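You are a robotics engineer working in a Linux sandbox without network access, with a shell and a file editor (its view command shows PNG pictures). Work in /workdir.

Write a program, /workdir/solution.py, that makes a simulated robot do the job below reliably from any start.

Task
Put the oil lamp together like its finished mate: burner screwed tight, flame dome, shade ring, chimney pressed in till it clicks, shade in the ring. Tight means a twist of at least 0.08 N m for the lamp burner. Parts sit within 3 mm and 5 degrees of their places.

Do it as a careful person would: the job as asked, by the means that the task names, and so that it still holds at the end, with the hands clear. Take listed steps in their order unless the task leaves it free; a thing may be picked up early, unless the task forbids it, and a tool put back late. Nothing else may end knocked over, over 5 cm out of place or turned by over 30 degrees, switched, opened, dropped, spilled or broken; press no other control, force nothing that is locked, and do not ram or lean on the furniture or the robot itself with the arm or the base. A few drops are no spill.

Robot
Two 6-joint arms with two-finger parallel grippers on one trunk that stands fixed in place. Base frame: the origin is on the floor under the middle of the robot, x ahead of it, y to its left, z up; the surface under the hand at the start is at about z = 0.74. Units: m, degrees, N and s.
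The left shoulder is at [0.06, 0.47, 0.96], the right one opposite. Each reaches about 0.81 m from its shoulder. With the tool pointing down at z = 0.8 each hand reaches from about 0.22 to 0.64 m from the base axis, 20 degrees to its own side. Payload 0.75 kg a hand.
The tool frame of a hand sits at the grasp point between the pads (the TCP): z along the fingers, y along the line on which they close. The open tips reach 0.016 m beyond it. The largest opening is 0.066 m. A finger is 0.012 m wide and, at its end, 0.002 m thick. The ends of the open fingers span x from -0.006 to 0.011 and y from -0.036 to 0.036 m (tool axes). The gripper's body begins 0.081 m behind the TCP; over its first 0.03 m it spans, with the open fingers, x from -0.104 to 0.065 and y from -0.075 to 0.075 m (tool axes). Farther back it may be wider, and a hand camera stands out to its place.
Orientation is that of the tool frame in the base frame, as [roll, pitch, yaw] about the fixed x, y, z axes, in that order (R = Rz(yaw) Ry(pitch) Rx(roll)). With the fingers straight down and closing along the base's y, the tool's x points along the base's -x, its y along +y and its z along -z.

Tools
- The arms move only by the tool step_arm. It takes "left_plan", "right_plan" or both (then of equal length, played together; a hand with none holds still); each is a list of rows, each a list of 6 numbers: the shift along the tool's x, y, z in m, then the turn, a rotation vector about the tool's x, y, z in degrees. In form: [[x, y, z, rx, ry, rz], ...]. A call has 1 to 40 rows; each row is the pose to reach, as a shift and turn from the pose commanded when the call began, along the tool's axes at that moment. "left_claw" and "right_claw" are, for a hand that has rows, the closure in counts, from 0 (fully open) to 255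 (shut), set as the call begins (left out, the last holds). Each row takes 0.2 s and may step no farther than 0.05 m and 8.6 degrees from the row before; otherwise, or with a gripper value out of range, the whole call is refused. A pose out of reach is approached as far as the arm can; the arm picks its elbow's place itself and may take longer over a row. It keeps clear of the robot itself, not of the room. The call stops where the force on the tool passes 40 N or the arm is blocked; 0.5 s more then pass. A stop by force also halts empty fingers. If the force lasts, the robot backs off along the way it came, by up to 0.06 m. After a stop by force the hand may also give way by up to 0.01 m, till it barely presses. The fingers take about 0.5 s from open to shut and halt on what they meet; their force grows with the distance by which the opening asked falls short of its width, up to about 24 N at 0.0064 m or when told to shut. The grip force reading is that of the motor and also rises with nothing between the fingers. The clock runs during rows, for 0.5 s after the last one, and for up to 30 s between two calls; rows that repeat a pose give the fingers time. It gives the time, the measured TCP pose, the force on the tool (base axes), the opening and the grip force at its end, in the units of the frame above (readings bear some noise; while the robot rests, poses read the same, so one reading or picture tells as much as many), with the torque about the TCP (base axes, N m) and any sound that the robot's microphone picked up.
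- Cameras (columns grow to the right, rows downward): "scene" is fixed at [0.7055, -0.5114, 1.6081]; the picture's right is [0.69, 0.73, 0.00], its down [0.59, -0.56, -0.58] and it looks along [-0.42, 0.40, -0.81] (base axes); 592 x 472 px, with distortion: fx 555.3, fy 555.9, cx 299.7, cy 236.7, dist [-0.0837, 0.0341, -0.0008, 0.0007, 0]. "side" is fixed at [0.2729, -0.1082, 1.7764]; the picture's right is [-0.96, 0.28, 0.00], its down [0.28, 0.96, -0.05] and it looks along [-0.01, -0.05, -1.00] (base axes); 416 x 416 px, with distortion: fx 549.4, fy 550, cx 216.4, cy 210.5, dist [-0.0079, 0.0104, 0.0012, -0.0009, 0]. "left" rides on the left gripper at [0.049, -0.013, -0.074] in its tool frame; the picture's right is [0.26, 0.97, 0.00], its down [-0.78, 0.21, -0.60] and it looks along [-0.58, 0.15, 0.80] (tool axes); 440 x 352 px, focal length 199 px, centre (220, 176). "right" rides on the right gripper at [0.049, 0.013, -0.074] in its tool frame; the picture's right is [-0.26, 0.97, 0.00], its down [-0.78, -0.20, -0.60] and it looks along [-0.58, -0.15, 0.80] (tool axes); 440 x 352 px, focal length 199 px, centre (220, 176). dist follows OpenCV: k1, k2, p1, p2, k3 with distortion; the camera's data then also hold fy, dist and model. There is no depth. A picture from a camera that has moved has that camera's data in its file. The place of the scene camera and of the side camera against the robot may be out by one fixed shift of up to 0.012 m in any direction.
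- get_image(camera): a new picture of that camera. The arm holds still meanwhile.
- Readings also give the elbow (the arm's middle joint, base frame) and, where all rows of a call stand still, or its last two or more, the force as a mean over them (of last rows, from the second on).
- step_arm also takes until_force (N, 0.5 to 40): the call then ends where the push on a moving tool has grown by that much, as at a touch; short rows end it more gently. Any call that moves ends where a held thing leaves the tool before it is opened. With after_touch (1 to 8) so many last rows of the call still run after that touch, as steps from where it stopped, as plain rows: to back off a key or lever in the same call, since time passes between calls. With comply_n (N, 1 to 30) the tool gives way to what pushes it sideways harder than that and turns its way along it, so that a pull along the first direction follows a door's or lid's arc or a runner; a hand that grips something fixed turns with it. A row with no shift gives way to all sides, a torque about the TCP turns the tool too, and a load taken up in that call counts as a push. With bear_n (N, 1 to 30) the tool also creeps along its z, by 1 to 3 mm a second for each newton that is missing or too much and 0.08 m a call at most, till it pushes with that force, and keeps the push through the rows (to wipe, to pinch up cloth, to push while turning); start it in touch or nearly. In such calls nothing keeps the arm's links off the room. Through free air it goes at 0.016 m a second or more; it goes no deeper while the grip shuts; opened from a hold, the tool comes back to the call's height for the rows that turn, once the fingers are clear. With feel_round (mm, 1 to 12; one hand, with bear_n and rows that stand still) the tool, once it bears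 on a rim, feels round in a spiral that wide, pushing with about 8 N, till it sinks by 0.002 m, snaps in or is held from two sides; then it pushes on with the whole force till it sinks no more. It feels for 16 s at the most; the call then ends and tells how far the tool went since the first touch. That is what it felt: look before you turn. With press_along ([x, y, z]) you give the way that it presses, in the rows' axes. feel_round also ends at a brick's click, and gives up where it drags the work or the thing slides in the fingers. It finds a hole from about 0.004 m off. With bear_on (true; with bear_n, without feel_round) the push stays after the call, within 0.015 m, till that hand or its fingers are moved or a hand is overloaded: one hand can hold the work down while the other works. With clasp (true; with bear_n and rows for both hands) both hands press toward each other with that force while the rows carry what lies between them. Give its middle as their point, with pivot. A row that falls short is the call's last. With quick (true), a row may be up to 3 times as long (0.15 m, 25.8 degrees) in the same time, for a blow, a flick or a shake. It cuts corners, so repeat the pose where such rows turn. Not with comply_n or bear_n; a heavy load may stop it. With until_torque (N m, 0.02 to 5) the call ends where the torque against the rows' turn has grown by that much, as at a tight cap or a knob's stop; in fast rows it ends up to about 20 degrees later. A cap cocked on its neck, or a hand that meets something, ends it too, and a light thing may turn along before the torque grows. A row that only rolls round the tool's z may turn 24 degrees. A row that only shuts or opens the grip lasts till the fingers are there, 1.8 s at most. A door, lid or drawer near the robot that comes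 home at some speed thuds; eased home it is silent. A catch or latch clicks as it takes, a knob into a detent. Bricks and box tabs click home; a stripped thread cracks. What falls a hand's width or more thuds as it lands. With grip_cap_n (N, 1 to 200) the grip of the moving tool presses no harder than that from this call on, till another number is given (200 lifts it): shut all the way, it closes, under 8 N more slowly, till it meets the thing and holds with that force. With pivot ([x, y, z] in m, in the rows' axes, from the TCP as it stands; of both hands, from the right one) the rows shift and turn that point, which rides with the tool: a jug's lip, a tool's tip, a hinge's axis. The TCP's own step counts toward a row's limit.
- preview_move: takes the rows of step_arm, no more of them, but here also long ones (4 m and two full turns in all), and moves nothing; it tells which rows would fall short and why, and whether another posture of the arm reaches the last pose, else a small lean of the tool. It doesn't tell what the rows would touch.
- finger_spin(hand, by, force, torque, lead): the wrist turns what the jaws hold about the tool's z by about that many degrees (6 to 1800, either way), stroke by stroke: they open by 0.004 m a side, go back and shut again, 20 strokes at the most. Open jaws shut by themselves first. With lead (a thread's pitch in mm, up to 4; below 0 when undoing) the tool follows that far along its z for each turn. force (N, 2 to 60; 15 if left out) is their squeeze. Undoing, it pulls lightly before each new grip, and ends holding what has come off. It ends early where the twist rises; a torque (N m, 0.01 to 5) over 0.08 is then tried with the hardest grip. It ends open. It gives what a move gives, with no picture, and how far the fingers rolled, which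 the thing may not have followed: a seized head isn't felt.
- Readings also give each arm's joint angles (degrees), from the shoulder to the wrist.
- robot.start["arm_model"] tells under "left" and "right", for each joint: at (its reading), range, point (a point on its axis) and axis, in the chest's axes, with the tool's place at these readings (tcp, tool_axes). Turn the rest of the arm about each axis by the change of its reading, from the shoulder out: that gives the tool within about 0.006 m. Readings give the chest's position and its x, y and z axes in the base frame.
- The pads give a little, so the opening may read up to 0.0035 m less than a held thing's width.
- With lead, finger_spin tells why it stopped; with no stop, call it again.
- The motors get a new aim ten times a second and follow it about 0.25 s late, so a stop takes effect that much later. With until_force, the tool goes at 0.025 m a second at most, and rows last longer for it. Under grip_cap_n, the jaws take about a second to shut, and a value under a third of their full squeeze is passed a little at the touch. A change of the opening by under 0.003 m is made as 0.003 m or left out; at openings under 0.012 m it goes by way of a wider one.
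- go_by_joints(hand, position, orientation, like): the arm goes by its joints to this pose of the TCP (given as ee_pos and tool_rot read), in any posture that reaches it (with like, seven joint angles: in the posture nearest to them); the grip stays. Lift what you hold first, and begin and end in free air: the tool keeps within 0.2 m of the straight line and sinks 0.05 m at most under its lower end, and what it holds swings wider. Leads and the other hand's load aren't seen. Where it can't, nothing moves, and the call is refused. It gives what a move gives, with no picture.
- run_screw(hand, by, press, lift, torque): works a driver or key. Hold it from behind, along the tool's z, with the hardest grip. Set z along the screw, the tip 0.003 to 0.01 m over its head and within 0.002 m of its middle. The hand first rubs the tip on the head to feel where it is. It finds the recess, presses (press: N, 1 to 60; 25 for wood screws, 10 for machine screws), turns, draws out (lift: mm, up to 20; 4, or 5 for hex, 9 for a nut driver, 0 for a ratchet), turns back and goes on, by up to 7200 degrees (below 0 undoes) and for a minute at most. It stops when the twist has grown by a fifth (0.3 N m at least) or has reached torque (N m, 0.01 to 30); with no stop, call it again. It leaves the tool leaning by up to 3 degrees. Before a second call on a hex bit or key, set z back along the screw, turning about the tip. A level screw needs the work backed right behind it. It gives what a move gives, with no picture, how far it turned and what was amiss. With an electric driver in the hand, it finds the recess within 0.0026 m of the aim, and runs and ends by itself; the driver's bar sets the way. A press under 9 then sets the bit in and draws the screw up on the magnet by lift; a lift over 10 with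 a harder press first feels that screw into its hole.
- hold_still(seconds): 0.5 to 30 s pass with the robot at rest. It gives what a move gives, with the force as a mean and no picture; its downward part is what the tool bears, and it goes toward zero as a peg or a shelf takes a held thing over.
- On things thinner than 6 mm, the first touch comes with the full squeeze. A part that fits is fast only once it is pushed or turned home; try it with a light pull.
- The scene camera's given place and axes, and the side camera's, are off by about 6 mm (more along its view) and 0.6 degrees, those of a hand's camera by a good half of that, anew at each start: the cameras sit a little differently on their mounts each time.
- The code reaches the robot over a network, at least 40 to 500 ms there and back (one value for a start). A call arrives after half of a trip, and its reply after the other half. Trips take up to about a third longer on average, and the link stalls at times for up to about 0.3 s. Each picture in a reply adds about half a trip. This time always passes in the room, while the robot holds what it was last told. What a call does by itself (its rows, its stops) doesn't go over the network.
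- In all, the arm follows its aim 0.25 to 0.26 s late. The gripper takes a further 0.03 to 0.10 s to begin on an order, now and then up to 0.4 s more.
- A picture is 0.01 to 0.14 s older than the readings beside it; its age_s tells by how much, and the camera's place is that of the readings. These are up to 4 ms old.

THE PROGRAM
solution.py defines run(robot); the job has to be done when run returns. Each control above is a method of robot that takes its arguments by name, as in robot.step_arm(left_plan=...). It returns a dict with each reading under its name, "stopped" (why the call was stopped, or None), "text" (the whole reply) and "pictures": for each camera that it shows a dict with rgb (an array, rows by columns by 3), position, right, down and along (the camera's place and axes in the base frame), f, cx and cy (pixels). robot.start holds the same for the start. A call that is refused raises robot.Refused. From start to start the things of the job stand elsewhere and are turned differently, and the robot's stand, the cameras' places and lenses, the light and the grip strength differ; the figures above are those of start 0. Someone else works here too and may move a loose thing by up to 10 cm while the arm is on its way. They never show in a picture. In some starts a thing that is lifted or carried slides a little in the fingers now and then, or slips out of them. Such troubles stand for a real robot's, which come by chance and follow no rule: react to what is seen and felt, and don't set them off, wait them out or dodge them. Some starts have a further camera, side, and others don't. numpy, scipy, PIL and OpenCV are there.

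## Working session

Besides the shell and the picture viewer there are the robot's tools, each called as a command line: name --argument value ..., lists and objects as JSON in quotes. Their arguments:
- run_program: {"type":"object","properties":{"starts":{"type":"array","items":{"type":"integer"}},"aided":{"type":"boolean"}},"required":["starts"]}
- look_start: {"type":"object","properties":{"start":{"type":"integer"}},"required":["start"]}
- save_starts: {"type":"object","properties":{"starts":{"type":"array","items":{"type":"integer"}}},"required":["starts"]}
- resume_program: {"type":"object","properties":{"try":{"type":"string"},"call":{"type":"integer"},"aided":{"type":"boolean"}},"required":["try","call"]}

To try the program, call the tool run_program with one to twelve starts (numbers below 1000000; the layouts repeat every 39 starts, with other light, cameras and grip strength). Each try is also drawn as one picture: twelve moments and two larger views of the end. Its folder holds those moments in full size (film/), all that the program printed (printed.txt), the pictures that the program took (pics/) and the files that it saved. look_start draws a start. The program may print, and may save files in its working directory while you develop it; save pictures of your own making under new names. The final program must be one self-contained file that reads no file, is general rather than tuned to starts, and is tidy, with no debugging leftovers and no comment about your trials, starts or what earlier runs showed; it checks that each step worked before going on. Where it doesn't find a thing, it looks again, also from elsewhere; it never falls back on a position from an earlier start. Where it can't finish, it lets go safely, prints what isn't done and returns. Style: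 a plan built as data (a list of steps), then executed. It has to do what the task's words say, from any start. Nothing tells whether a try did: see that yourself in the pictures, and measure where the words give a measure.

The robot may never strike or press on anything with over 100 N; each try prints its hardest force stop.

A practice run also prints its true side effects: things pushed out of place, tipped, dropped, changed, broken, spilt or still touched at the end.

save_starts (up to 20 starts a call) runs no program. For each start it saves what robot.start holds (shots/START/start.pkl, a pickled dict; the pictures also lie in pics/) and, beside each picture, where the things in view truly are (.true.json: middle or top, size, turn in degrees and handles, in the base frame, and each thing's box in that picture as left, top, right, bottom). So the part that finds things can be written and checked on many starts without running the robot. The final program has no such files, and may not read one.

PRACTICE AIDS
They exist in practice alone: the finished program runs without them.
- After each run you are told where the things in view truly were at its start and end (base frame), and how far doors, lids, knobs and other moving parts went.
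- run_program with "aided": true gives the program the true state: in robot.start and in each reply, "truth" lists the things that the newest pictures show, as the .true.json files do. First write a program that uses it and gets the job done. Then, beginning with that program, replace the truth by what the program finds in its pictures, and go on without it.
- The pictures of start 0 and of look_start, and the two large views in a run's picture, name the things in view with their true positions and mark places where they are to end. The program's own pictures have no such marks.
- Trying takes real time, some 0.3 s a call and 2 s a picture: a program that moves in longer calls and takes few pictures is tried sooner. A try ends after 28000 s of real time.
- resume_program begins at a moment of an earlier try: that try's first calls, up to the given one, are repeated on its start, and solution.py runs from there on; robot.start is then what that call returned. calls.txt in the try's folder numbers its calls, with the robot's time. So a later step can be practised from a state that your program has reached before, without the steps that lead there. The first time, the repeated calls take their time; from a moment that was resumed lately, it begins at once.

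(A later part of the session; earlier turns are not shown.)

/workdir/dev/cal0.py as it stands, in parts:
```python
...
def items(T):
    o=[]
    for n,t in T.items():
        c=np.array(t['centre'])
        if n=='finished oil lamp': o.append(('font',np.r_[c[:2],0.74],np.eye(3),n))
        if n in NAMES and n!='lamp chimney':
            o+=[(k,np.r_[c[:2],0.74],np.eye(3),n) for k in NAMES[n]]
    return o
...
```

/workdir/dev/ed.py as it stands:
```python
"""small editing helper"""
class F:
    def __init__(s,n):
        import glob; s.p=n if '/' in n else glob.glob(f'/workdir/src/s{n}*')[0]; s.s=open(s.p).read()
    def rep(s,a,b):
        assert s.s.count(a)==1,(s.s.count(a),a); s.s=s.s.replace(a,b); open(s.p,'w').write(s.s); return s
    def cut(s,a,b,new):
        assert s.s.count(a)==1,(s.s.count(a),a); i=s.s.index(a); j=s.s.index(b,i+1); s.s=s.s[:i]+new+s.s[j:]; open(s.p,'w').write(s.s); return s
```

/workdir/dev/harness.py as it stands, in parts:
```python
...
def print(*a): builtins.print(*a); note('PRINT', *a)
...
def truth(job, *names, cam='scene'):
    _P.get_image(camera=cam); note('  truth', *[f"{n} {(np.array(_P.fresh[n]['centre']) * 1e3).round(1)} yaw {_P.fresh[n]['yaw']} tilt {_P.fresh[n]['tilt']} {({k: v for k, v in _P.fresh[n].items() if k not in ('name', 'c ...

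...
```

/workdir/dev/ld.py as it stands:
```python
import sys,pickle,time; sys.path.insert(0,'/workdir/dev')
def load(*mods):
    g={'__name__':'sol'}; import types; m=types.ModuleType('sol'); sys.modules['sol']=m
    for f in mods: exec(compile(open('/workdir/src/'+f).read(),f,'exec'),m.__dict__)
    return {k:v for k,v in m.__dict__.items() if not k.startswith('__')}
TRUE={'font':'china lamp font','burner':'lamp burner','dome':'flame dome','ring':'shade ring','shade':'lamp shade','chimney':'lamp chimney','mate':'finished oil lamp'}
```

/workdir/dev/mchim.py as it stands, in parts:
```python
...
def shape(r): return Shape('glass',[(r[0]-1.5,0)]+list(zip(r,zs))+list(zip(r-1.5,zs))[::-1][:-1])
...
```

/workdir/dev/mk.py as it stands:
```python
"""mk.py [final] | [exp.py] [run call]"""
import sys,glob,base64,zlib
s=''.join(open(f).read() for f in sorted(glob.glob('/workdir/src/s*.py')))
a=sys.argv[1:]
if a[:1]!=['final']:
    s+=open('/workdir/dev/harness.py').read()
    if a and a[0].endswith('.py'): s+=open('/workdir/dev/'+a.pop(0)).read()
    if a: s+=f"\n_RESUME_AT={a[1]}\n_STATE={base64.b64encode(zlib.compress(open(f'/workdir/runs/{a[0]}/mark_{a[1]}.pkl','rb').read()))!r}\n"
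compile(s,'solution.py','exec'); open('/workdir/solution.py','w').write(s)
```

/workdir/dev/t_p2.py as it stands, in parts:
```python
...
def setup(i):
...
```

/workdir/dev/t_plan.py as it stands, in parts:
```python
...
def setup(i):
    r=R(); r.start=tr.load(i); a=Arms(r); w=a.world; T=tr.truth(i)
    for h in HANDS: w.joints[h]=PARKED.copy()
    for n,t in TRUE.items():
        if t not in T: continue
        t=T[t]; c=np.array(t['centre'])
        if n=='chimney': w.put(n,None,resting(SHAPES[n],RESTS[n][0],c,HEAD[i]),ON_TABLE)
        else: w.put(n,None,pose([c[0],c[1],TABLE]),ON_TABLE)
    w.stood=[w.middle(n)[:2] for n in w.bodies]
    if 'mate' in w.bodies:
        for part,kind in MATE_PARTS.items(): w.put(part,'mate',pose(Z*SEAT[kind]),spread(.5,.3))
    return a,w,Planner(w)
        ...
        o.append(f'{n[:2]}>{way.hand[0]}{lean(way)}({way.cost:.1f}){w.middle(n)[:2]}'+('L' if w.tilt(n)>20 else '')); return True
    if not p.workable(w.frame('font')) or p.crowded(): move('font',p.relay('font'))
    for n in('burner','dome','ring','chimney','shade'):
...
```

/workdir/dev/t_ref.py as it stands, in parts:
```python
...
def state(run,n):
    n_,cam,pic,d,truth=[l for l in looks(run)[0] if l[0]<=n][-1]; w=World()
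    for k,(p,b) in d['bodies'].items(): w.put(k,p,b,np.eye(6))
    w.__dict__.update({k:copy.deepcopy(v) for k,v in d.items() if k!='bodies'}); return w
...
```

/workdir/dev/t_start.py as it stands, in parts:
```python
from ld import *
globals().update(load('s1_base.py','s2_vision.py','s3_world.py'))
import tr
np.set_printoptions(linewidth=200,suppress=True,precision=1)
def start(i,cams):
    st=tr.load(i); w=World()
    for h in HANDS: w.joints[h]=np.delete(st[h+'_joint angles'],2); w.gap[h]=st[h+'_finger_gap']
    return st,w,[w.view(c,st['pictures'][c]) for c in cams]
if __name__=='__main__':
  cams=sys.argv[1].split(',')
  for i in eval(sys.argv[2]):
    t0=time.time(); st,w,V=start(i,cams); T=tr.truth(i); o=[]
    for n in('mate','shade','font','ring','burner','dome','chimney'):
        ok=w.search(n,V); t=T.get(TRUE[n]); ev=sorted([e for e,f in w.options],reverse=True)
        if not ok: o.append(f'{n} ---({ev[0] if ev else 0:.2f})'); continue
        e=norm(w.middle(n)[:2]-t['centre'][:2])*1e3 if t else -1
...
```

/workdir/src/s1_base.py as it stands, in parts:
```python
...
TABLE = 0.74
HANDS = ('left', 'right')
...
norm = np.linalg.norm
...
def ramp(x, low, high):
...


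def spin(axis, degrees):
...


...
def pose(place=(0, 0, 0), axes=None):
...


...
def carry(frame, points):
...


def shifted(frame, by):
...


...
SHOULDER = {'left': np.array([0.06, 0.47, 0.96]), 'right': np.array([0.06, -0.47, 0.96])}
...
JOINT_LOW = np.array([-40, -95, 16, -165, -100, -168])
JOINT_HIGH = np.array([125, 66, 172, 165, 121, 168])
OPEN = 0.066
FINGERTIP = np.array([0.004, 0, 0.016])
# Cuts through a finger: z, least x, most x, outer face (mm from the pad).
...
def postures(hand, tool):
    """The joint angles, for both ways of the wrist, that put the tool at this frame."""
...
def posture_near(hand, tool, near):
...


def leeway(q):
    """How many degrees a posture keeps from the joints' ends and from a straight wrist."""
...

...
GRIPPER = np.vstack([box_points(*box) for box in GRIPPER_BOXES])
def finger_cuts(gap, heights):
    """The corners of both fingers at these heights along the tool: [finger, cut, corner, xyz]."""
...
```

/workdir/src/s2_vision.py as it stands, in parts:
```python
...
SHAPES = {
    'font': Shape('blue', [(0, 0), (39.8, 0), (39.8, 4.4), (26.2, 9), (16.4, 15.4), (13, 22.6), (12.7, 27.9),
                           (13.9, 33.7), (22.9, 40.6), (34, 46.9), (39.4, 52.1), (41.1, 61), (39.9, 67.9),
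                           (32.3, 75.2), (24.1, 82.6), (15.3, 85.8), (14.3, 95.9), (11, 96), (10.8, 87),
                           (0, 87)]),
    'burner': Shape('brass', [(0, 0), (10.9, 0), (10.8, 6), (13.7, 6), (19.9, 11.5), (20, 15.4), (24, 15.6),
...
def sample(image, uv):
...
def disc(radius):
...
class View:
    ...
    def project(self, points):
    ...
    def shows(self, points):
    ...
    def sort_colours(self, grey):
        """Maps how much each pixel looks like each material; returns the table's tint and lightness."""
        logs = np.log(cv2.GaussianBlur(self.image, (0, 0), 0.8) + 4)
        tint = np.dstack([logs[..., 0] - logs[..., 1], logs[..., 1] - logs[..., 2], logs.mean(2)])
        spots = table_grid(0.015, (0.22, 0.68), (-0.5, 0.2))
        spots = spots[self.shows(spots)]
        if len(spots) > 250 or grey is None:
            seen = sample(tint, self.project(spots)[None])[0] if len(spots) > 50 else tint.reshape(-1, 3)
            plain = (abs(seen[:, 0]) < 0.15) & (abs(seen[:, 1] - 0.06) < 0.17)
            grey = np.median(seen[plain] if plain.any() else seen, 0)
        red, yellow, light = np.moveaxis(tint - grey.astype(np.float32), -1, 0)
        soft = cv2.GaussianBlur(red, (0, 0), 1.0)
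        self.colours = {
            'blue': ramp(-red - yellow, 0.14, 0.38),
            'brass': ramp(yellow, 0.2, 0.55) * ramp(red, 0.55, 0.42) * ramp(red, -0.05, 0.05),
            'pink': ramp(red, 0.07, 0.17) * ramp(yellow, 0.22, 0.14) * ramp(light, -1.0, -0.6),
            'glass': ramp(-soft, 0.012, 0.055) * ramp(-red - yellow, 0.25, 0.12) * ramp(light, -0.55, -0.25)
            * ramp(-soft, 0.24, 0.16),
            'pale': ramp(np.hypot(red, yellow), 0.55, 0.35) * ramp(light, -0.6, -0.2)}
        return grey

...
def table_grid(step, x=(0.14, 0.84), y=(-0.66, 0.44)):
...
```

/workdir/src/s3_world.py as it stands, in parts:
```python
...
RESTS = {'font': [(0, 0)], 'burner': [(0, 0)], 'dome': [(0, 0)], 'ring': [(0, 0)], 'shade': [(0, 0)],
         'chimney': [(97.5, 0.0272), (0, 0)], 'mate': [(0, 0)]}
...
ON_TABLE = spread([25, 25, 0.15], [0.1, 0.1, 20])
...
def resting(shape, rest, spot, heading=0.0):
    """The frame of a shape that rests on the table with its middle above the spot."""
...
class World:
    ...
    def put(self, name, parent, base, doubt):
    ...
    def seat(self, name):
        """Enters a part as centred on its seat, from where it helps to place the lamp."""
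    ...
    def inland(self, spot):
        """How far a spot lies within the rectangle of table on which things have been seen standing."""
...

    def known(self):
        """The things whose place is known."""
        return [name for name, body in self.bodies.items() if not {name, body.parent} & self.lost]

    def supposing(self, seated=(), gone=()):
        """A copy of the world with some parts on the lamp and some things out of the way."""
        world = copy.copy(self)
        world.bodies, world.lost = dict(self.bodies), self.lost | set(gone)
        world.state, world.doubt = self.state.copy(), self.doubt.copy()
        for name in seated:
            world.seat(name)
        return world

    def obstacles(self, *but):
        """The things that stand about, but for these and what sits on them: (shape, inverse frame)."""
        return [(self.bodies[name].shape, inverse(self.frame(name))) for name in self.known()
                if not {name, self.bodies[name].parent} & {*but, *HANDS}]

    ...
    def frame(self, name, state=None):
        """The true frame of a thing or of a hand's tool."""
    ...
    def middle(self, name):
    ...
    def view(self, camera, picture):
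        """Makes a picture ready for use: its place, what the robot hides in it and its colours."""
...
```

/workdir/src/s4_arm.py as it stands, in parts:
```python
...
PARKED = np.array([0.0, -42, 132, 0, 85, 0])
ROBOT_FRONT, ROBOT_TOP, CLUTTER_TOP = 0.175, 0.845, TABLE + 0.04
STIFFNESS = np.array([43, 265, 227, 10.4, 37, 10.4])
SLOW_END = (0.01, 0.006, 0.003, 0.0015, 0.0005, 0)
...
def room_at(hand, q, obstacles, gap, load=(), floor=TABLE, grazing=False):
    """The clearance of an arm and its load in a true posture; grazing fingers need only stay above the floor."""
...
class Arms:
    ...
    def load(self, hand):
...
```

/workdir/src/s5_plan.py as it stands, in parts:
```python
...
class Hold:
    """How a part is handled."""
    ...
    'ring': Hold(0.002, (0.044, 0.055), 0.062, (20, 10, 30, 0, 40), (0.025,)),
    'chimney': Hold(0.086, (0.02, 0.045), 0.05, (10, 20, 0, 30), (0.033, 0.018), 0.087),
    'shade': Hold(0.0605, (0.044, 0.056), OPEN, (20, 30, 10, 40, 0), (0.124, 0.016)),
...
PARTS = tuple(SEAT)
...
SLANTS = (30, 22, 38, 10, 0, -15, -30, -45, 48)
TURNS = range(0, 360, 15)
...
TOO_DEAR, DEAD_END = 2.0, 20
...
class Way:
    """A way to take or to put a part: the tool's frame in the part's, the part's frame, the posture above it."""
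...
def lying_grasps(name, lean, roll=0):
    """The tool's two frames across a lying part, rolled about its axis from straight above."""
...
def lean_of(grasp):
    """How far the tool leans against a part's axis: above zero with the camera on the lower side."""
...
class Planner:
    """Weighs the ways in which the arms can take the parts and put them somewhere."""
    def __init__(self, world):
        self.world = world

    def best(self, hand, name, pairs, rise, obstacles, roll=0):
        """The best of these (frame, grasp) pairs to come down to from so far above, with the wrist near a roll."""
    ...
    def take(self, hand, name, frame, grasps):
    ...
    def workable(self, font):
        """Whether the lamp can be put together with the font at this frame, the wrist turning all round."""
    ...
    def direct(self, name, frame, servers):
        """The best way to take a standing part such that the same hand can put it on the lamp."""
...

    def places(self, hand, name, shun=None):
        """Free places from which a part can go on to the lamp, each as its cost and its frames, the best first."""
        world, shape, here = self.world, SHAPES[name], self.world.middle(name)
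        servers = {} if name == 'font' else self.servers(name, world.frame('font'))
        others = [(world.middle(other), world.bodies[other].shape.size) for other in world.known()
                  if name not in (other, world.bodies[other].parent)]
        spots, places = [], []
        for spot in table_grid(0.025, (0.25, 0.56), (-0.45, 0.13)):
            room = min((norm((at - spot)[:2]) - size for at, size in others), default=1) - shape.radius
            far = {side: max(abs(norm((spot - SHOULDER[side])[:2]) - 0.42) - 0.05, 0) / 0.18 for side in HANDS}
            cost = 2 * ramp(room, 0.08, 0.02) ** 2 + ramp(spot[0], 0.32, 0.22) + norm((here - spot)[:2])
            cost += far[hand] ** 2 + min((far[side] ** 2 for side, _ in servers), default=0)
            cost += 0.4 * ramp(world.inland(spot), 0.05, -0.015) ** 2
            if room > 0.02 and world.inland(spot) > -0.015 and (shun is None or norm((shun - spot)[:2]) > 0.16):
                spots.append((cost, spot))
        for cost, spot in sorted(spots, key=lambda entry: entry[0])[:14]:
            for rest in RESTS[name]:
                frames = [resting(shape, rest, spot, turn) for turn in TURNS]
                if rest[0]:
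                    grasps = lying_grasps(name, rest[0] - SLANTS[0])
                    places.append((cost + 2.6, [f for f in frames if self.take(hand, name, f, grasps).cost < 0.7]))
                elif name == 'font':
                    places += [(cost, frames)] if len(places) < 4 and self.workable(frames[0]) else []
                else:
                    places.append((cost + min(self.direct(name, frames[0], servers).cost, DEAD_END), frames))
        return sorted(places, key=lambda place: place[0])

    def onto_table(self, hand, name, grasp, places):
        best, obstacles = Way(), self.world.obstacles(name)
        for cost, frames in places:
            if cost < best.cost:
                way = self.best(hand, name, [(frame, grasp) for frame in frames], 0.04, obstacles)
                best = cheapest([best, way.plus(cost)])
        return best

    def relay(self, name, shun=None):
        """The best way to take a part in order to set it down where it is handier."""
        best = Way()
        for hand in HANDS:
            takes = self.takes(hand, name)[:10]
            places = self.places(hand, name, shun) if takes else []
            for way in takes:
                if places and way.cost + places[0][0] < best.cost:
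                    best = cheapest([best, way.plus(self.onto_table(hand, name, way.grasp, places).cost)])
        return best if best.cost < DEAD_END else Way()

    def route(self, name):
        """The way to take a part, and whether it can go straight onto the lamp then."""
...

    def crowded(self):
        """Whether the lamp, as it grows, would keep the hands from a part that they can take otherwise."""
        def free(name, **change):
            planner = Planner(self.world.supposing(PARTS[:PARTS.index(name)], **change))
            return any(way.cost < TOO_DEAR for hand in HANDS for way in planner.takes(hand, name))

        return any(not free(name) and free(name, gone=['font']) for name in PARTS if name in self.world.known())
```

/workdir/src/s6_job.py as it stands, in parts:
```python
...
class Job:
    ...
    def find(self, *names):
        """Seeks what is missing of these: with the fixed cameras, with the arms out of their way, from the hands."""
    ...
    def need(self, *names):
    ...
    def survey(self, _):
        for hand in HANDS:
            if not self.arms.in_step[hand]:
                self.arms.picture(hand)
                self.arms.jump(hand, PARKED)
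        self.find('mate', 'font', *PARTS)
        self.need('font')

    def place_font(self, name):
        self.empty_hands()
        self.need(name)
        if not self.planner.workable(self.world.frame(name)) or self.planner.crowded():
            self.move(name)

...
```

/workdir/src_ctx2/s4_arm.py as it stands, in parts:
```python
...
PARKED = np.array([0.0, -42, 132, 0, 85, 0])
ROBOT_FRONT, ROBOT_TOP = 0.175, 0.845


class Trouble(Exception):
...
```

```bash
cd /workdir/dev; sed -n '1,/^def lean/p' t_plan.py > t_p2.py; cat >> t_p2.py <<'E'
a,w,p=setup(33); print(*[f'{n}{w.middle(n)[:2]}' for n in w.bodies if ' ' not in n],HEAD[33],tr.truth(33)['lamp chimney'])
w=w.supposing(['burner','dome','ring']); fr=w.frame('chimney'); ob=w.obstacles('chimney'); out=[]
for h in HANDS:
  for waist in (0.087,0.075,0.1,0.06,0.04,0.01):
    for slant in range(-60,61,10):
      for roll in range(-60,61,10):
        for way in (1,-1):
            axes=spin(Z,roll+90-90*way)@spin(Y,180-way*(97.5-slant)); g=pose(Z*waist-axes@(FINGERTIP-Z*0.004),axes)
            for q in postures(h,fr@g):
                if leeway(q)>0:
                    low=carry(fr@g,finger_cuts(0.05 if waist>0.07 else 0.06,np.linspace(0.016,-0.075,11)).reshape(-1,3))[:,2].min()-TABLE
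                    up=posture_near(h,shifted(fr@g,Z*0.065),q)
                    out.append((abs(roll),h,waist,slant,roll,way,round(float(leeway(q))),up is not None and round(float(leeway(up))),round(low*1e3,1),round(room_at(h,q,ob,0.05,floor=0)*1e3),round((carry(fr@g,GRIPPER)[:,2].min()-TABLE)*1e3)))
for o in sorted(out)[:24]: print(o[1:])
E
python3 t_p2.py; cd ..; python3 -c "
import cv2,glob; cv2.imwrite('out/g.png',cv2.imread(glob.glob('shots/33/pics/*scene.png')[0]))"
```

```text
font[ 0.54 -0.16] burner[ 0.42 -0.07] dome[0.43 0.03] ring[0.53 0.08] shade[ 0.61 -0.31] chimney[ 0.65 -0.02] -105.45816714376987 {'name': 'lamp chimney', 'centre': [0.649, -0.024, 0.76], 'size': [0.043, 0.043, 0.108], 'yaw': -36.0, 'tilt': 97, 'foot_top_z': [0.726, 0.793], 'box': [111, 197, 144, 221]}
('right', 0.087, 40, 20, -1, 0, 7, np.float64(0.7), -40, 6)
('right', 0.087, 40, 20, -1, 0, 7, np.float64(0.7), -40, 6)
('right', 0.087, 40, 20, 1, 1, 8, np.float64(0.7), -43, 9)
('right', 0.087, 40, 20, 1, 1, 8, np.float64(0.7), -43, 9)
('right', 0.087, 50, 20, -1, 1, 9, np.float64(0.6), -37, -12)
('right', 0.087, 50, 20, -1, 1, 9, np.float64(0.6), -37, -12)
('right', 0.087, 50, 20, 1, 1, 9, np.float64(0.6), -42, -15)
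('right', 0.087, 50, 20, 1, 1, 9, np.float64(0.6), -42, -15)
('right', 0.1, 30, 20, 1, 1, 7, np.float64(-0.8), -38, 31)
('right', 0.1, 40, 20, -1, 3, 10, np.float64(-1.0), -42, 4)
('right', 0.1, 40, 20, -1, 3, 10, np.float64(-1.0), -42, 4)
('right', 0.1, 40, 20, 1, 3, 10, np.float64(-1.0), -41, 7)
('right', 0.1, 40, 20, 1, 3, 10, np.float64(-1.0), -41, 7)
('right', 0.1, 50, 20, -1, 3, 11, np.float64(-1.1), -42, -14)
('right', 0.1, 50, 20, -1, 3, 11, np.float64(-1.1), -42, -14)
('right', 0.1, 50, 20, 1, 2, 10, np.float64(-1.1), -42, -16)
('right', 0.1, 50, 20, 1, 2, 10, np.float64(-1.1), -42, -16)
('right', 0.1, 60, 20, -1, 1, 9, np.float64(-1.0), -40, -31)
('right', 0.1, 60, 20, -1, 1, 9, np.float64(-1.0), -40, -31)
('right', 0.075, 40, 30, -1, 1, -3, np.float64(-1.7), -46, 0)
('right', 0.075, 40, 30, -1, 1, 6, np.float64(-1.7), -46, 0)
('right', 0.087, 30, 30, -1, 1, 7, np.float64(-3.0), -39, 15)
('right', 0.087, 30, 30, 1, 1, 8, np.float64(-3.0), -38, 25)
('right', 0.087, 50, 30, -1, 0, 1, np.float64(-3.3), -35, -18)
```

View /workdir/out/g.png

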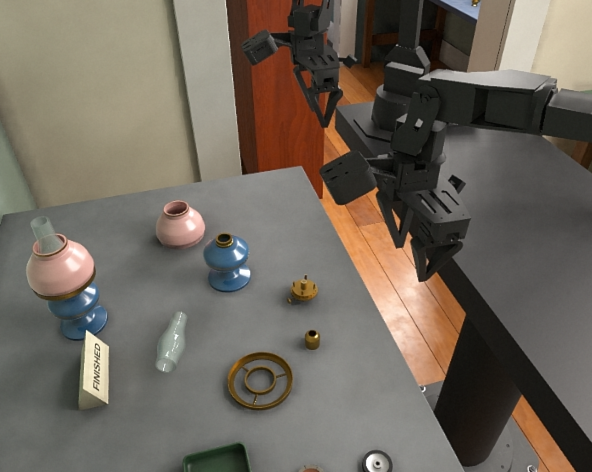

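```bash
cd /workdir/dev; python3 - <<'E'
from ed import F
f=F('3')
f.cut("    def supposing(self","    def obstacles(",'''    def supposing(self, font=None, seated=(), gone=()):
        """A copy of the world with the font elsewhere, some parts on the lamp, or some things out of the way."""
        world = copy.copy(self)
        world.bodies, world.lost = dict(self.bodies), self.lost | set(gone)
        world.state, world.doubt = self.state.copy(), self.doubt.copy()
        if font is not None:
            world.put('font', None, font, ON_TABLE)
        for name in seated:
            world.seat(name)
        return world

''')
f=F('5')
f.rep("'chimney': Hold(0.086, (0.02, 0.045), 0.05,","'chimney': Hold(0.086, (0.02, 0.045), 0.041,")
f.rep('''        self.world = world

''','''        self.world, self.outlooks = world, {}

''')
f.cut("    def places(self","    def onto_table(",'''    def spots(self, hand, name, servers, shun):
        """Free spots for a part, well apart, each with its cost, the best first."""
        world, options, spots = self.world, [], []
        others = [(world.middle(other), world.bodies[other].shape.size) for other in world.known()
                  if name not in (other, world.bodies[other].parent)]
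        for spot in table_grid(0.02, (0.25, 0.58), (-0.45, 0.16)):
            room = min((norm((at - spot)[:2]) - size for at, size in others), default=1) - SHAPES[name].radius
            far = {side: max(abs(norm((spot - SHOULDER[side])[:2]) - 0.42) - 0.05, 0) / 0.18 for side in HANDS}
            cost = 2 * ramp(room, 0.08, 0.02) ** 2 + ramp(spot[0], 0.32, 0.22) + norm((world.middle(name) - spot)[:2])
            cost += far[hand] ** 2 + min((far[side] ** 2 for side, _ in servers), default=0)
            if room > 0.02 and world.inland(spot) > -0.015 and (shun is None or norm((shun - spot)[:2]) > 0.16):
                options.append((cost + 0.4 * ramp(world.inland(spot), 0.05, -0.015) ** 2, spot))
        for cost, spot in sorted(options, key=lambda option: option[0]):
            if all(norm(spot - other) > (0.05 if name == 'font' else 0.035) for _, other in spots):
                spots.append((cost, spot))
        return spots[:14]

    def places(self, hand, name, shun=None):
        """Free places from which a part can go on to the lamp, each as its cost and its frames, the best first."""
        servers, places = {} if name == 'font' else self.servers(name, self.world.frame('font')), []
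        for (cost, spot), rest in itertools.product(self.spots(hand, name, servers, shun), RESTS[name]):
            frames = [resting(SHAPES[name], rest, spot, turn) for turn in TURNS]
            if rest[0]:
                grasps = lying_grasps(name, rest[0] - SLANTS[0])
                places.append((cost + 2.6, [f for f in frames if self.take(hand, name, f, grasps).cost < 0.7]))
            elif name != 'font':
                places.append((cost + min(self.direct(name, frames[0], servers).cost, DEAD_END), frames))
            elif len(places) < 5 and self.outlook(frames[0]) < np.inf:
                places.append((cost + self.outlook(frames[0]), frames))
        return sorted(places, key=lambda place: place[0])

''')
i=f.s.index("    def crowded(self):")
f.s=f.s[:i]+'''    def outlook(self, font):
        """What it will cost to fetch the parts, with the lamp growing at this frame."""
        def cost(name):
            world = self.world.supposing(font, PARTS[:PARTS.index(name)])
            return min(Planner(world).route(name)[0].cost, DEAD_END) / 2

        key = tuple(font[:2, 3].round(3))
        if key not in self.outlooks:
            loose = [name for name in PARTS if name in self.world.known()]
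            self.outlooks[key] = sum(map(cost, loose)) if self.workable(font) else np.inf
        return self.outlooks[key]

    def font_should_move(self):
        cost = self.outlook(self.world.frame('font'))
        return cost == np.inf or cost > 5 and self.relay('font').cost < cost
'''
f.rep("return best if best.cost < DEAD_END else Way()","return best if best.cost < DEAD_END or name == 'font' else Way()")
f=F('6')
f.rep("if not self.planner.workable(self.world.frame(name)) or self.planner.crowded():","if self.planner.font_should_move():")
F('/workdir/dev/t_plan.py').rep("if not p.workable(w.frame('font')) or p.crowded():","if p.font_should_move():")
E
(python3 t_plan.py "range(0,20)" > ../out/p0.txt &  python3 t_plan.py "range(20,39)" > ../out/p1.txt; wait); cat ../out/p0.txt ../out/p1.txt | sed -E 's/ +/ /g; s/\[ /[/g; s/ \]/]/g; s/ [a-z]{2}:[rl][0-9]+\(0\.[0-9]\)//g'
```

```text
0 ch>r76(1.8)[0.33 -0.05] 10s
1 ri>l20(1.9)[0.33 0.05] ch>r-97(5.0)[0.55 -0.35]L ch>r-68(1.7)[0.55 -0.35] 13s
2 ch>r-68(1.5)[0.35 -0.27] 14s
3 ri:r20(1.1) ch>r76(2.3)[0.41 -0.13] 10s
4 ri>l40(5.3)[0.37 0.01] ch>r76(1.6)[0.45 -0.35] 9s
5 fo>r10(5.8)[0.39 -0.03] bu>r30(3.5)[0.49 -0.15] ch>r113(4.6)[0.53 -0.23]L ch>r-68(2.0)[0.53 -0.23] 41s
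6 ch>r76(1.9)[0.41 -0.13] 13s
7 bu>r20(1.8)[0.45 -0.15] ch>l68(1.7)[0.33 -0.01] 9s
8 ch>r98(3.9)[0.41 -0.17]L ch>r76(1.5)[0.43 -0.13] 19s
9 bu:r0(1.5) ch>r88(4.0)[0.55 -0.25] 10s
10 bu>r20(2.7)[0.51 -0.13] ch>r-97(3.6)[0.45 -0.21]L ch>r-68(1.4)[0.45 -0.21] 16s
11 fo>r20(14.6)[0.39 -0.09] bu:r0(1.4) ch>r88(6.5)[0.31 0.09] do>r40(3.1)[0.51 -0.19] 38s
12 do:l30(2.3) ch>r-68(2.1)[0.37 -0.17] 6s
13 bu:r0(1.0) ri:r30(1.9) ch>r-68(2.9)[0.57 -0.27] 13s
14 bu>r40(4.2)[0.55 -0.31] ch>r76(3.0)[0.51 -0.29] 12s
15 fo>l20(3.6)[0.33 0.01] ch>r68(2.0)[0.37 -0.15] 71s
16 do:r20(1.2) ri>l10(2.9)[0.31 0.09] ch>r-68(2.0)[0.39 -0.03] 13s
17 bu>r30(2.9)[0.53 -0.33] ri>l20(3.6)[0.37 0.11] ri:r30(1.2) ch>r-68(1.5)[0.39 -0.31] 13s
18 ch>r76(1.4)[0.49 -0.43] 6s
19 fo>r20(6.5)[0.43 -0.25] do:r30(1.8) ri>l20(2.7)[0.43 0.01] ch>r128(5.6)[0.41 -0.09]L ch>r-68(1.9)[0.43 -0.09] 24s
20 ch>r-68(2.2)[0.45 -0.23] 12s
21 fo>r10(5.8)[0.47 -0.09] bu>r30(4.5)[0.37 -0.15] ri:l30(1.9) ch>l68(2.5)[0.35 0.09] 49s
22 ch>r76(2.0)[0.49 -0.23] 11s
23 fo>r20(5.4)[0.37 0.01] bu>r10(4.6)[0.57 -0.17] bu:r0(1.7) ch>r68(1.7)[0.53 -0.27] 18s
24 bu>l10(2.1)[0.37 0.01] bu:r0(1.0) ri>l30(2.4)[0.39 0.03] ch>r-68(2.9)[0.55 -0.23] 12s
25 bu:r0(1.6) ri:l30(1.0) ch>r76(1.7)[0.33 -0.17] 12s
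26 bu:r0(1.0) ri:l30(1.0) ch>r-113(4.0)[0.39 -0.37]L ch>r68(1.5)[0.51 -0.35] 12s
27 bu>r30(3.2)[0.55 -0.25] do:r30(1.3) ri:l30(1.4) ch>l76(4.3)[0.39 0.03] 48s
28 bu:r0(1.1) ch>r76(1.7)[0.33 -0.07] 10s
29 ri:r30(1.2) ch>r68(1.3)[0.47 -0.43] 8s
30 bu>r20(2.3)[0.53 -0.31] ch>r-97(4.1)[0.37 -0.03]L ch>r-68(1.9)[0.33 -0.05] 27s
31 fo>r20(5.2)[0.39 -0.33] ri>l10(5.3)[0.37 0.13] ri:r30(1.7) ch>r-68(1.4)[0.43 -0.17] 53s
32 fo>l30(25.1)[0.43 -0.05] burner:STUCK do:r20(1.5) sh>r20(5.5)[0.57 -0.07] ch>r128(5.0)[0.51 -0.23]L ch>r68(1.5)[0.47 -0.21] 10s
33 ri>l20(2.4)[0.43 0.01] chimney:STUCK 4s
34 bu:r0(1.2) ri>l20(1.4)[0.33 0.03] ch>r68(1.4)[0.37 -0.31] 12s
35 ch>r68(1.6)[0.49 -0.25] 9s
36 ri>l20(1.4)[0.33 0.03] ch>r-68(1.4)[0.49 -0.23] 9s
37 ch>r76(3.0)[0.33 -0.07] 12s
38 ri:r30(1.2) ch>r-97(3.8)[0.45 -0.35]L ch>r-68(1.5)[0.45 -0.35] 19s
```

```bash
cd /workdir/dev; sed -i 's/table_grid(0.02, (0.25, 0.58), (-0.45, 0.16))/table_grid(0.02, (0.25, 0.58))/' ../src/s5_plan.py; python3 t_plan.py "[32]"; sed -n '1,/^def lean/p' t_plan.py > t_p2.py; cat >> t_p2.py <<'E'
a,w,p=setup(33)
w=w.supposing(gone=['font','burner','dome','ring']); fr=w.frame('chimney'); ob=w.obstacles('chimney'); out=[]
for h in HANDS:
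    for slant in range(-60,61,5):
      for roll in range(-45,46,5):
        for g in lying_grasps('chimney',97.5-slant,roll):
            for q in postures(h,fr@g):
                if leeway(q)>0 and q[4]>0:
                    low=carry(fr@g,finger_cuts(0.041,np.linspace(0.016,-0.075,11)).reshape(-1,3))[:,2].min()-TABLE
                    up=posture_near(h,shifted(fr@g,Z*0.065),q); r=room_at(h,q,ob,0.041,grazing=True)
                    if low>-0.002: out.append((-r,h,slant,roll,round(lean_of(g)),round(float(leeway(q))),up is not None and round(float(leeway(up))),round(float(low*1e3),1),round(r*1e3),q.round(0).tolist()))
for o in sorted(out)[:14]: print(o[1:])
E
python3 t_p2.py
```

```text
32 fo>l30(25.4)[ 0.43 -0.06] burner:STUCK do:r20(1.6) ri:l20(0.5) sh>r20(5.2)[ 0.57 -0.08] ch>r128(5.0)[ 0.51 -0.24]L ch>r68(1.5)[ 0.47 -0.22] ch:r10(0.3) sh:r20(0.8) 12s
('right', 35, 25, 63, 2, 9, 0.6, 17, [34.0, 64.0, 50.0, 12.0, 23.0, 126.0])
('right', 35, 25, -62, 1, 8, 0.6, 11, [34.0, 65.0, 48.0, 10.0, 25.0, -52.0])
('right', 40, 20, 57, 1, 8, 2.2, 9, [32.0, 65.0, 50.0, 31.0, 26.0, 109.0])
('right', 40, 25, 57, 2, 10, 0.5, 6, [33.0, 64.0, 54.0, 30.0, 19.0, 108.0])
('right', 40, 20, -57, 0, 7, 2.2, 6, [32.0, 66.0, 48.0, 29.0, 27.0, -69.0])
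('right', 40, 25, -57, 2, 9, 0.5, 2, [33.0, 64.0, 53.0, 27.0, 19.0, -69.0])
('right', 30, 30, 68, 1, 8, -0.8, -1, [36.0, 65.0, 50.0, -9.0, 24.0, 145.0])
('right', 30, 30, -68, 1, 7, -0.8, -1, [37.0, 65.0, 47.0, -9.0, 26.0, -35.0])
('right', 35, 30, 63, 3, 9, -0.9, -1, [35.0, 63.0, 54.0, 2.0, 17.0, 133.0])
('right', 35, 30, -62, 2, 10, -0.9, -1, [36.0, 64.0, 53.0, 1.0, 18.0, -45.0])
('right', 45, 20, 53, 1, 9, 2.1, -3, [30.0, 65.0, 53.0, 49.0, 23.0, 91.0])
('right', 45, 20, -52, 1, 8, 2.1, -3, [31.0, 65.0, 52.0, 46.0, 24.0, -86.0])
('right', 45, 25, 53, 2, 7, 0.5, -6, [31.0, 64.0, 57.0, 54.0, 17.0, 83.0])
('right', 45, 25, -52, 2, 7, 0.5, -6, [32.0, 64.0, 56.0, 50.0, 17.0, -93.0])
```

```bash
cd /workdir/dev; sed -n '1,/^def lean/p' t_plan.py > t_p2.py; cat >> t_p2.py <<'E'
m=tr.load(33)['arm_model']['right']; print([j['range'] for j in m['joints']] if 'joints' in m else m)
a,w,p=setup(32)
for c,s in p.spots('left','font',{},None):
    f=pose(s); print(round(c,1),s[:2],p.workable(f),{k:round(float(v),2) for k,v in p.servers('burner',f).items()},bool(p.servers('shade',f)))
E
python3 t_p2.py; cd ..; python3 -c "
import cv2,glob; cv2.imwrite('out/g.png',cv2.imread(glob.glob('shots/32/pics/*scene.png')[0]))"
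```

```text
{'at': [40.02, 5.11, 0.0, 91.19, 0.01, 84.48, 39.81], 'range': [[-175.0, 175.0], [-104.0, 70.0], [0.0, 0.0], [2.0, 178.0], [-175.0, 175.0], [-105.0, 126.0], [-175.0, 175.0]], 'point': [[0.06, -0.47, -0.0481], [0.06, -0.47, 0.0], [0.06, -0.47, 0.0], [0.1259, -0.4147, 0.2935], [0.2781, -0.2868, 0.2716], [0.3542, -0.2229, 0.2606], [0.3531, -0.2238, 0.1559]], 'axis': [[0.0, 0.0, 1.0], [-0.6431, 0.7658, 0.0], [0.0, 0.0, 0.0], [-0.6431, 0.7658, 0.0], [0.7612, 0.6392, -0.1097], [-0.6431, 0.7658, 0.0001], [-0.0105, -0.0086, -0.9999]], 'slides': [False, False, False, False, False, False, False], 'tcp': [0.3522, -0.2246, 0.0609], 'tool_axes': [[-0.9999, -0.0029, 0.0097], [-0.0029, 1.0, -0.0086], [-0.0097, -0.0086, -0.9999]]}
1.4 [0.57 0.1 ] False {} True
1.8 [0.57 0.02] False {} False
3.0 [ 0.43 -0.06] True {('right', 0): 0.3} True
```

```bash
cd /workdir/dev; python3 - <<'E'
from ed import F
F('1').rep("JOINT_HIGH = np.array([125, 66,","JOINT_HIGH = np.array([125, 68.5,").rep("OPEN = 0.066\n","ROBOT_FRONT, ROBOT_TOP = 0.175, 0.845\nOPEN = 0.066\n")
F('4').rep("ROBOT_FRONT, ROBOT_TOP, CLUTTER_TOP = 0.175, 0.845, TABLE + 0.04\n","CLUTTER_TOP = TABLE + 0.04\n")
f=F('3')
f.rep('''    def known(self):
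''','''    def map_table(self, view):
        """Widens that rectangle to the front and the right, as far as a view shows even, bare table."""
        grid = table_grid(0.005).reshape(len(np.arange(-0.66, 0.44, 0.005)), -1, 3)
        spots, eye = grid.reshape(-1, 3), view.frame[:3, 3]
        over_robot = (spots + (eye - spots) * (ROBOT_TOP - TABLE) / (eye[2] - TABLE))[:, 0] < ROBOT_FRONT
        shown = np.concatenate([view.shows(row) for row in grid]) & ~over_robot
        logs = np.log(cv2.GaussianBlur(sample(view.image, view.project(grid)), (0, 0), 0.8) + 10)
        even = (cv2.morphologyEx(logs, cv2.MORPH_GRADIENT, disc(1)).max(2) < 0.08) & shown.reshape(grid.shape[:2])
        depth = cv2.distanceTransform(np.pad(np.uint8(even), 1), cv2.DIST_L2, 5)[1:-1, 1:-1] * 0.005
        patch = cv2.connectedComponents(np.uint8(depth > 0.025))[1].ravel()
        low, high = np.min(self.stood, 0), np.max(self.stood, 0)
        within = ((spots[:, :2] > low) & (spots[:, :2] < high)).all(1)
        bare = np.isin(patch, patch[within]) & (depth.ravel() > 0.04)
        self.stood.append(np.min([low, *spots[bare, :2]], 0))

    def known(self):
''')
E
cat > t_tab2.py <<'E'
from t_start import *
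M={}
for i in range(39):
    st=tr.load(i); cams=[c for c in('scene','side') if c in st['pictures']]; st,w,V=start(i,cams); T=tr.truth(i)
    S=[np.array(T[t]['centre'][:2]) for t in TRUE.values() if t in T]
    ref=[(np.array(T[k]['centre'][:2])+o) for k,o in (('finished oil lamp',(0,0)),('new idler wheel',(.39,-.37)),('cracked idler wheel',(.3,-.365)),('tent card',(.02,-.12)),('green scrap tray',(.185,-.345))) if k in T]
    if not ref: print(i,'?'); continue
    edge=ref[0]-[0.485,0.375]; o=[]
    for v in V:
        w.stood=list(S); w.map_table(v); o.append(((w.stood[-1]-edge)*100).round())
    print(i,((np.min(S,0)-edge)*100).round(),*o,end=' | ' if i%3<2 else '\n')
E
python3 t_tab2.py
```

```text
0 [7. 9.] [7. 4.] [7. 9.] | 1 [6. 5.] [3. 4.] [4. 5.] | 2 [ 4. 12.] [4. 6.] [4. 7.]
3 [ 6. 11.] [6. 7.] [6. 5.] | 4 [ 9. 10.] [4. 4.] [5. 6.] | 5 [12.  9.] [3. 3.] [3. 6.]
6 [14.  5.] [14.  5.] [14.  5.] | 7 [8. 9.] [8. 9.] [8. 9.] | 8 [11. 12.] [11. 12.] [11. 12.]
9 [17.  9.] [ 15. -28.] [15.  9.] | 10 [7. 8.] [7. 6.] [7. 6.] | 11 [ 5. 13.] [4. 8.] [3. 6.]
12 [ 6. 20.] [3. 3.] [3. 6.] | 13 [18. 11.] [18.  4.] [5. 5.] | 14 [11.  7.] [4. 6.] [4. 4.]
15 [ 4. 10.] [4. 5.] [4. 5.] | 16 [ 5. 15.] [3. 5.] [5. 5.] | 17 [14. 10.] [8. 6.] [9. 4.]
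18 [10.  2.] [10.  2.] [10.  2.] | 19 [10. 10.] [5. 6.] [4. 6.] | 20 [13.  7.] [13. -7.] [13.  7.]
21 [10. 20.] [ 10. -28.] [10.  5.] | 22 [11. 12.] [11.  8.] [11. 12.] | 23 [16. 16.] [9. 5.] [10.  5.]
24 [10. 10.] [2. 3.] [4. 3.] | 25 [ 6. 10.] [6. 4.] [6. 6.] | 26 [9. 5.] [8. 5.] [9. 5.]
27 [13. 14.] [ 3. 14.] [2. 4.] | 28 [ 5. 18.] [5. 6.] [5. 6.] | 29 [7. 7.] [3. 4.] [4. 6.]
30 [10.  8.] [10.  8.] [10.  5.] | 31 [12. 12.] [3. 7.] [3. 5.] | 32 [12.  9.] [2. 4.] [2. 5.]
33 [11. 18.] [  3. -12.] [11. 18.] | 34 [10.  9.] [7. 5.] [8. 5.] | 35 [10. 10.] [10.  4.] [10. 10.]
36 [5. 9.] [5. 6.] [5. 9.] | 37 [ 3. 13.] [ 3. 11.] [3. 4.] | 38 [ 7. 12.] [7. 5.] [ 7. 12.]
```

```bash
cd /workdir/dev; python3 - <<'E'
from ed import F
f=F('3')
f.rep("bare = np.isin(patch, patch[within]) & (depth.ravel() > 0.04)","bare = (patch == np.bincount(patch[within & (patch > 0)], minlength=1).argmax()) & (depth.ravel() > 0.04)")
E
python3 t_tab2.py | tr '|' '\n' | grep -- "-[0-9]\|^ *32"; cd ..; python3 -c "
import cv2,glob,numpy as np; cv2.imwrite('out/g.png',np.hstack([cv2.resize(cv2.imread(glob.glob(f'shots/{i}/pics/*scene.png')[0]),(320,255)) for i in (9,20,21,33)]))"
```

```text
9 [17.  9.] [ 15. -28.] [15.  9.] 
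 32 [12.  9.] [2. 4.] [2. 5.]
```

View /workdir/out/g.png

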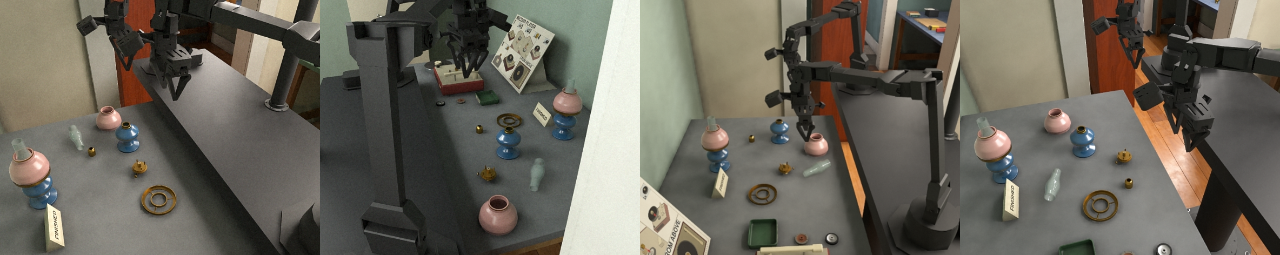

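```bash
cd /workdir/dev; python3 - <<'E'
from ed import F
F('2').rep("            'pale': ramp(","            'table': ramp(np.hypot(red, yellow), 0.1, 0.04),\n            'pale': ramp(")
f=F('3')
f.cut("        grid = table_grid(0.005).reshape","        depth = cv2.distanceTransform",'''        spots, eye = table_grid(0.005), view.frame[:3, 3]
        uv = view.project(spots).reshape(len(np.unique(spots[:, 1])), -1, 2)
        over_robot = spots[:, 0] + (eye[0] - spots[:, 0]) * (ROBOT_TOP - TABLE) / (eye[2] - TABLE) < ROBOT_FRONT
        logs, tinted = (cv2.GaussianBlur(sample(image, uv), (0, 0), 0.8)
                        for image in (np.log(view.image + 10), view.colours['table'] * view.free))
        even = (cv2.morphologyEx(logs, cv2.MORPH_GRADIENT, disc(1)).max(2) < 0.08) & (tinted > 0.5)
        even &= ~over_robot.reshape(even.shape)
''')
f=F('6')
f.rep('''        self.find('mate', 'font', *PARTS)
        self.need('font')
''','''        self.find('mate', 'font', *PARTS)
        self.need('font')
        for view in self.views:
            self.world.map_table(view)
''')
F('/workdir/dev/t_plan.py').rep("    if 'mate' in w.bodies:\n","    for c in a.cameras: w.joints={h:np.delete(r.start[h+'_joint angles'],2) for h in HANDS}; w.map_table(w.view(c,r.start['pictures'][c])); w.joints={h:PARKED.copy() for h in HANDS}\n    if 'mate' in w.bodies:\n")
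E
python3 t_tab2.py | tr '|' '\n' | sed -E 's/^ *//; s/[. ]+/ /g' | tr '\n' ';'; echo;  (python3 t_plan.py "[32,33,5,11,15]" > ../out/p0.txt &  python3 t_plan.py "[19,21,23,27,31]" > ../out/p1.txt; wait); cat ../out/p0.txt ../out/p1.txt | sed -E 's/ +/ /g; s/\[ /[/g; s/ \]/]/g; s/ [a-z]{2}:[rl][0-9]+\(0\.[0-9]\)//g'
```

```text
0 [7 9 ] [7 9 ] [7 9 ] ;1 [6 5 ] [3 4 ] [4 5 ] ;2 [ 4 12 ] [4 6 ] [ 4 12 ];3 [ 6 11 ] [6 7 ] [6 5 ] ;4 [ 9 10 ] [4 4 ] [5 6 ] ;5 [12 9 ] [3 4 ] [3 6 ];6 [14 5 ] [14 5 ] [14 5 ] ;7 [8 9 ] [8 9 ] [8 9 ] ;8 [11 12 ] [11 12 ] [11 12 ];9 [17 9 ] [15 4 ] [15 9 ] ;10 [7 8 ] [7 6 ] [7 6 ] ;11 [ 5 13 ] [5 8 ] [3 6 ];12 [ 6 20 ] [6 3 ] [3 6 ] ;13 [18 11 ] [18 4 ] [18 5 ] ;14 [11 7 ] [4 7 ] [4 7 ];15 [ 4 10 ] [ 4 10 ] [4 5 ] ;16 [ 5 15 ] [3 6 ] [5 6 ] ;17 [14 10 ] [8 6 ] [9 5 ];18 [10 2 ] [10 2 ] [10 2 ] ;19 [10 10 ] [5 6 ] [4 6 ] ;20 [13 7 ] [13 5 ] [13 7 ];21 [10 20 ] [10 20 ] [10 5 ] ;22 [11 12 ] [11 8 ] [11 12 ] ;23 [16 16 ] [9 5 ] [10 16 ];24 [10 10 ] [2 4 ] [4 3 ] ;25 [ 6 10 ] [6 4 ] [6 6 ] ;26 [9 5 ] [8 5 ] [9 5 ];27 [13 14 ] [ 3 14 ] [13 5 ] ;28 [ 5 18 ] [ 5 18 ] [5 6 ] ;29 [7 7 ] [3 5 ] [4 6 ];30 [10 8 ] [10 8 ] [10 8 ] ;31 [12 12 ] [3 7 ] [3 5 ] ;32 [12 9 ] [2 4 ] [2 5 ];33 [11 18 ] [11 7 ] [11 18 ] ;34 [10 9 ] [8 5 ] [8 5 ] ;35 [10 10 ] [10 10 ] [10 10 ];36 [5 9 ] [5 6 ] [5 9 ] ;37 [ 3 13 ] [ 3 11 ] [ 3 13 ] ;38 [ 7 12 ] [7 5 ] [ 7 12 ];
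32 fo>l30(5.8)[0.33 -0.06] bu:l0(1.3) ch>r128(5.2)[0.35 -0.3]L ch>r-68(1.5)[0.35 -0.3] 24s
33 fo>r10(4.2)[0.45 -0.22] ri>l20(2.2)[0.43 0.] ch>r59(4.1)[0.47 -0.38] 10s
5 fo>r10(4.8)[0.33 0.] bu>r30(2.5)[0.45 -0.1] ch>r113(4.3)[0.53 -0.28]L ch>r68(1.6)[0.53 -0.28] 55s
11 fo>r20(14.1)[0.37 -0.08] bu:r0(1.2) ch>r98(5.0)[0.53 -0.3]L do:r40(2.1) ch>r68(1.5)[0.53 -0.3] 37s
15 bu>l10(1.6)[0.29 0.04] ch>r113(6.2)[0.31 -0.22]L ch>r68(1.7)[0.35 -0.22] 14s
19 fo>l10(4.5)[0.35 0.02] do:r30(1.3) ch>r128(4.7)[0.45 -0.2]L ch>r76(1.5)[0.45 -0.2] 35s
21 bu>r30(2.5)[0.35 -0.26] ri>l20(3.3)[0.47 0.02] ch>l68(2.5)[0.33 0.1] 14s
23 bu>r10(4.1)[0.31 -0.04] ri:l20(1.0) ch>r68(1.6)[0.51 -0.34] 8s
27 bu>r30(2.6)[0.55 -0.3] do:r30(1.1) ri:l30(1.3) ch>l76(3.5)[0.33 0.02] 11s
31 fo>r20(3.7)[0.49 -0.36] ri>l10(3.2)[0.29 0.14] ch>r-68(1.3)[0.37 -0.16] 62s
```

```bash
cd /workdir; sed -i 's/(depth.ravel() > 0.04)/(depth.ravel() > 0.055)/' src/s3_world.py; python3 dev/mk.py
```

```text
(no output)
```

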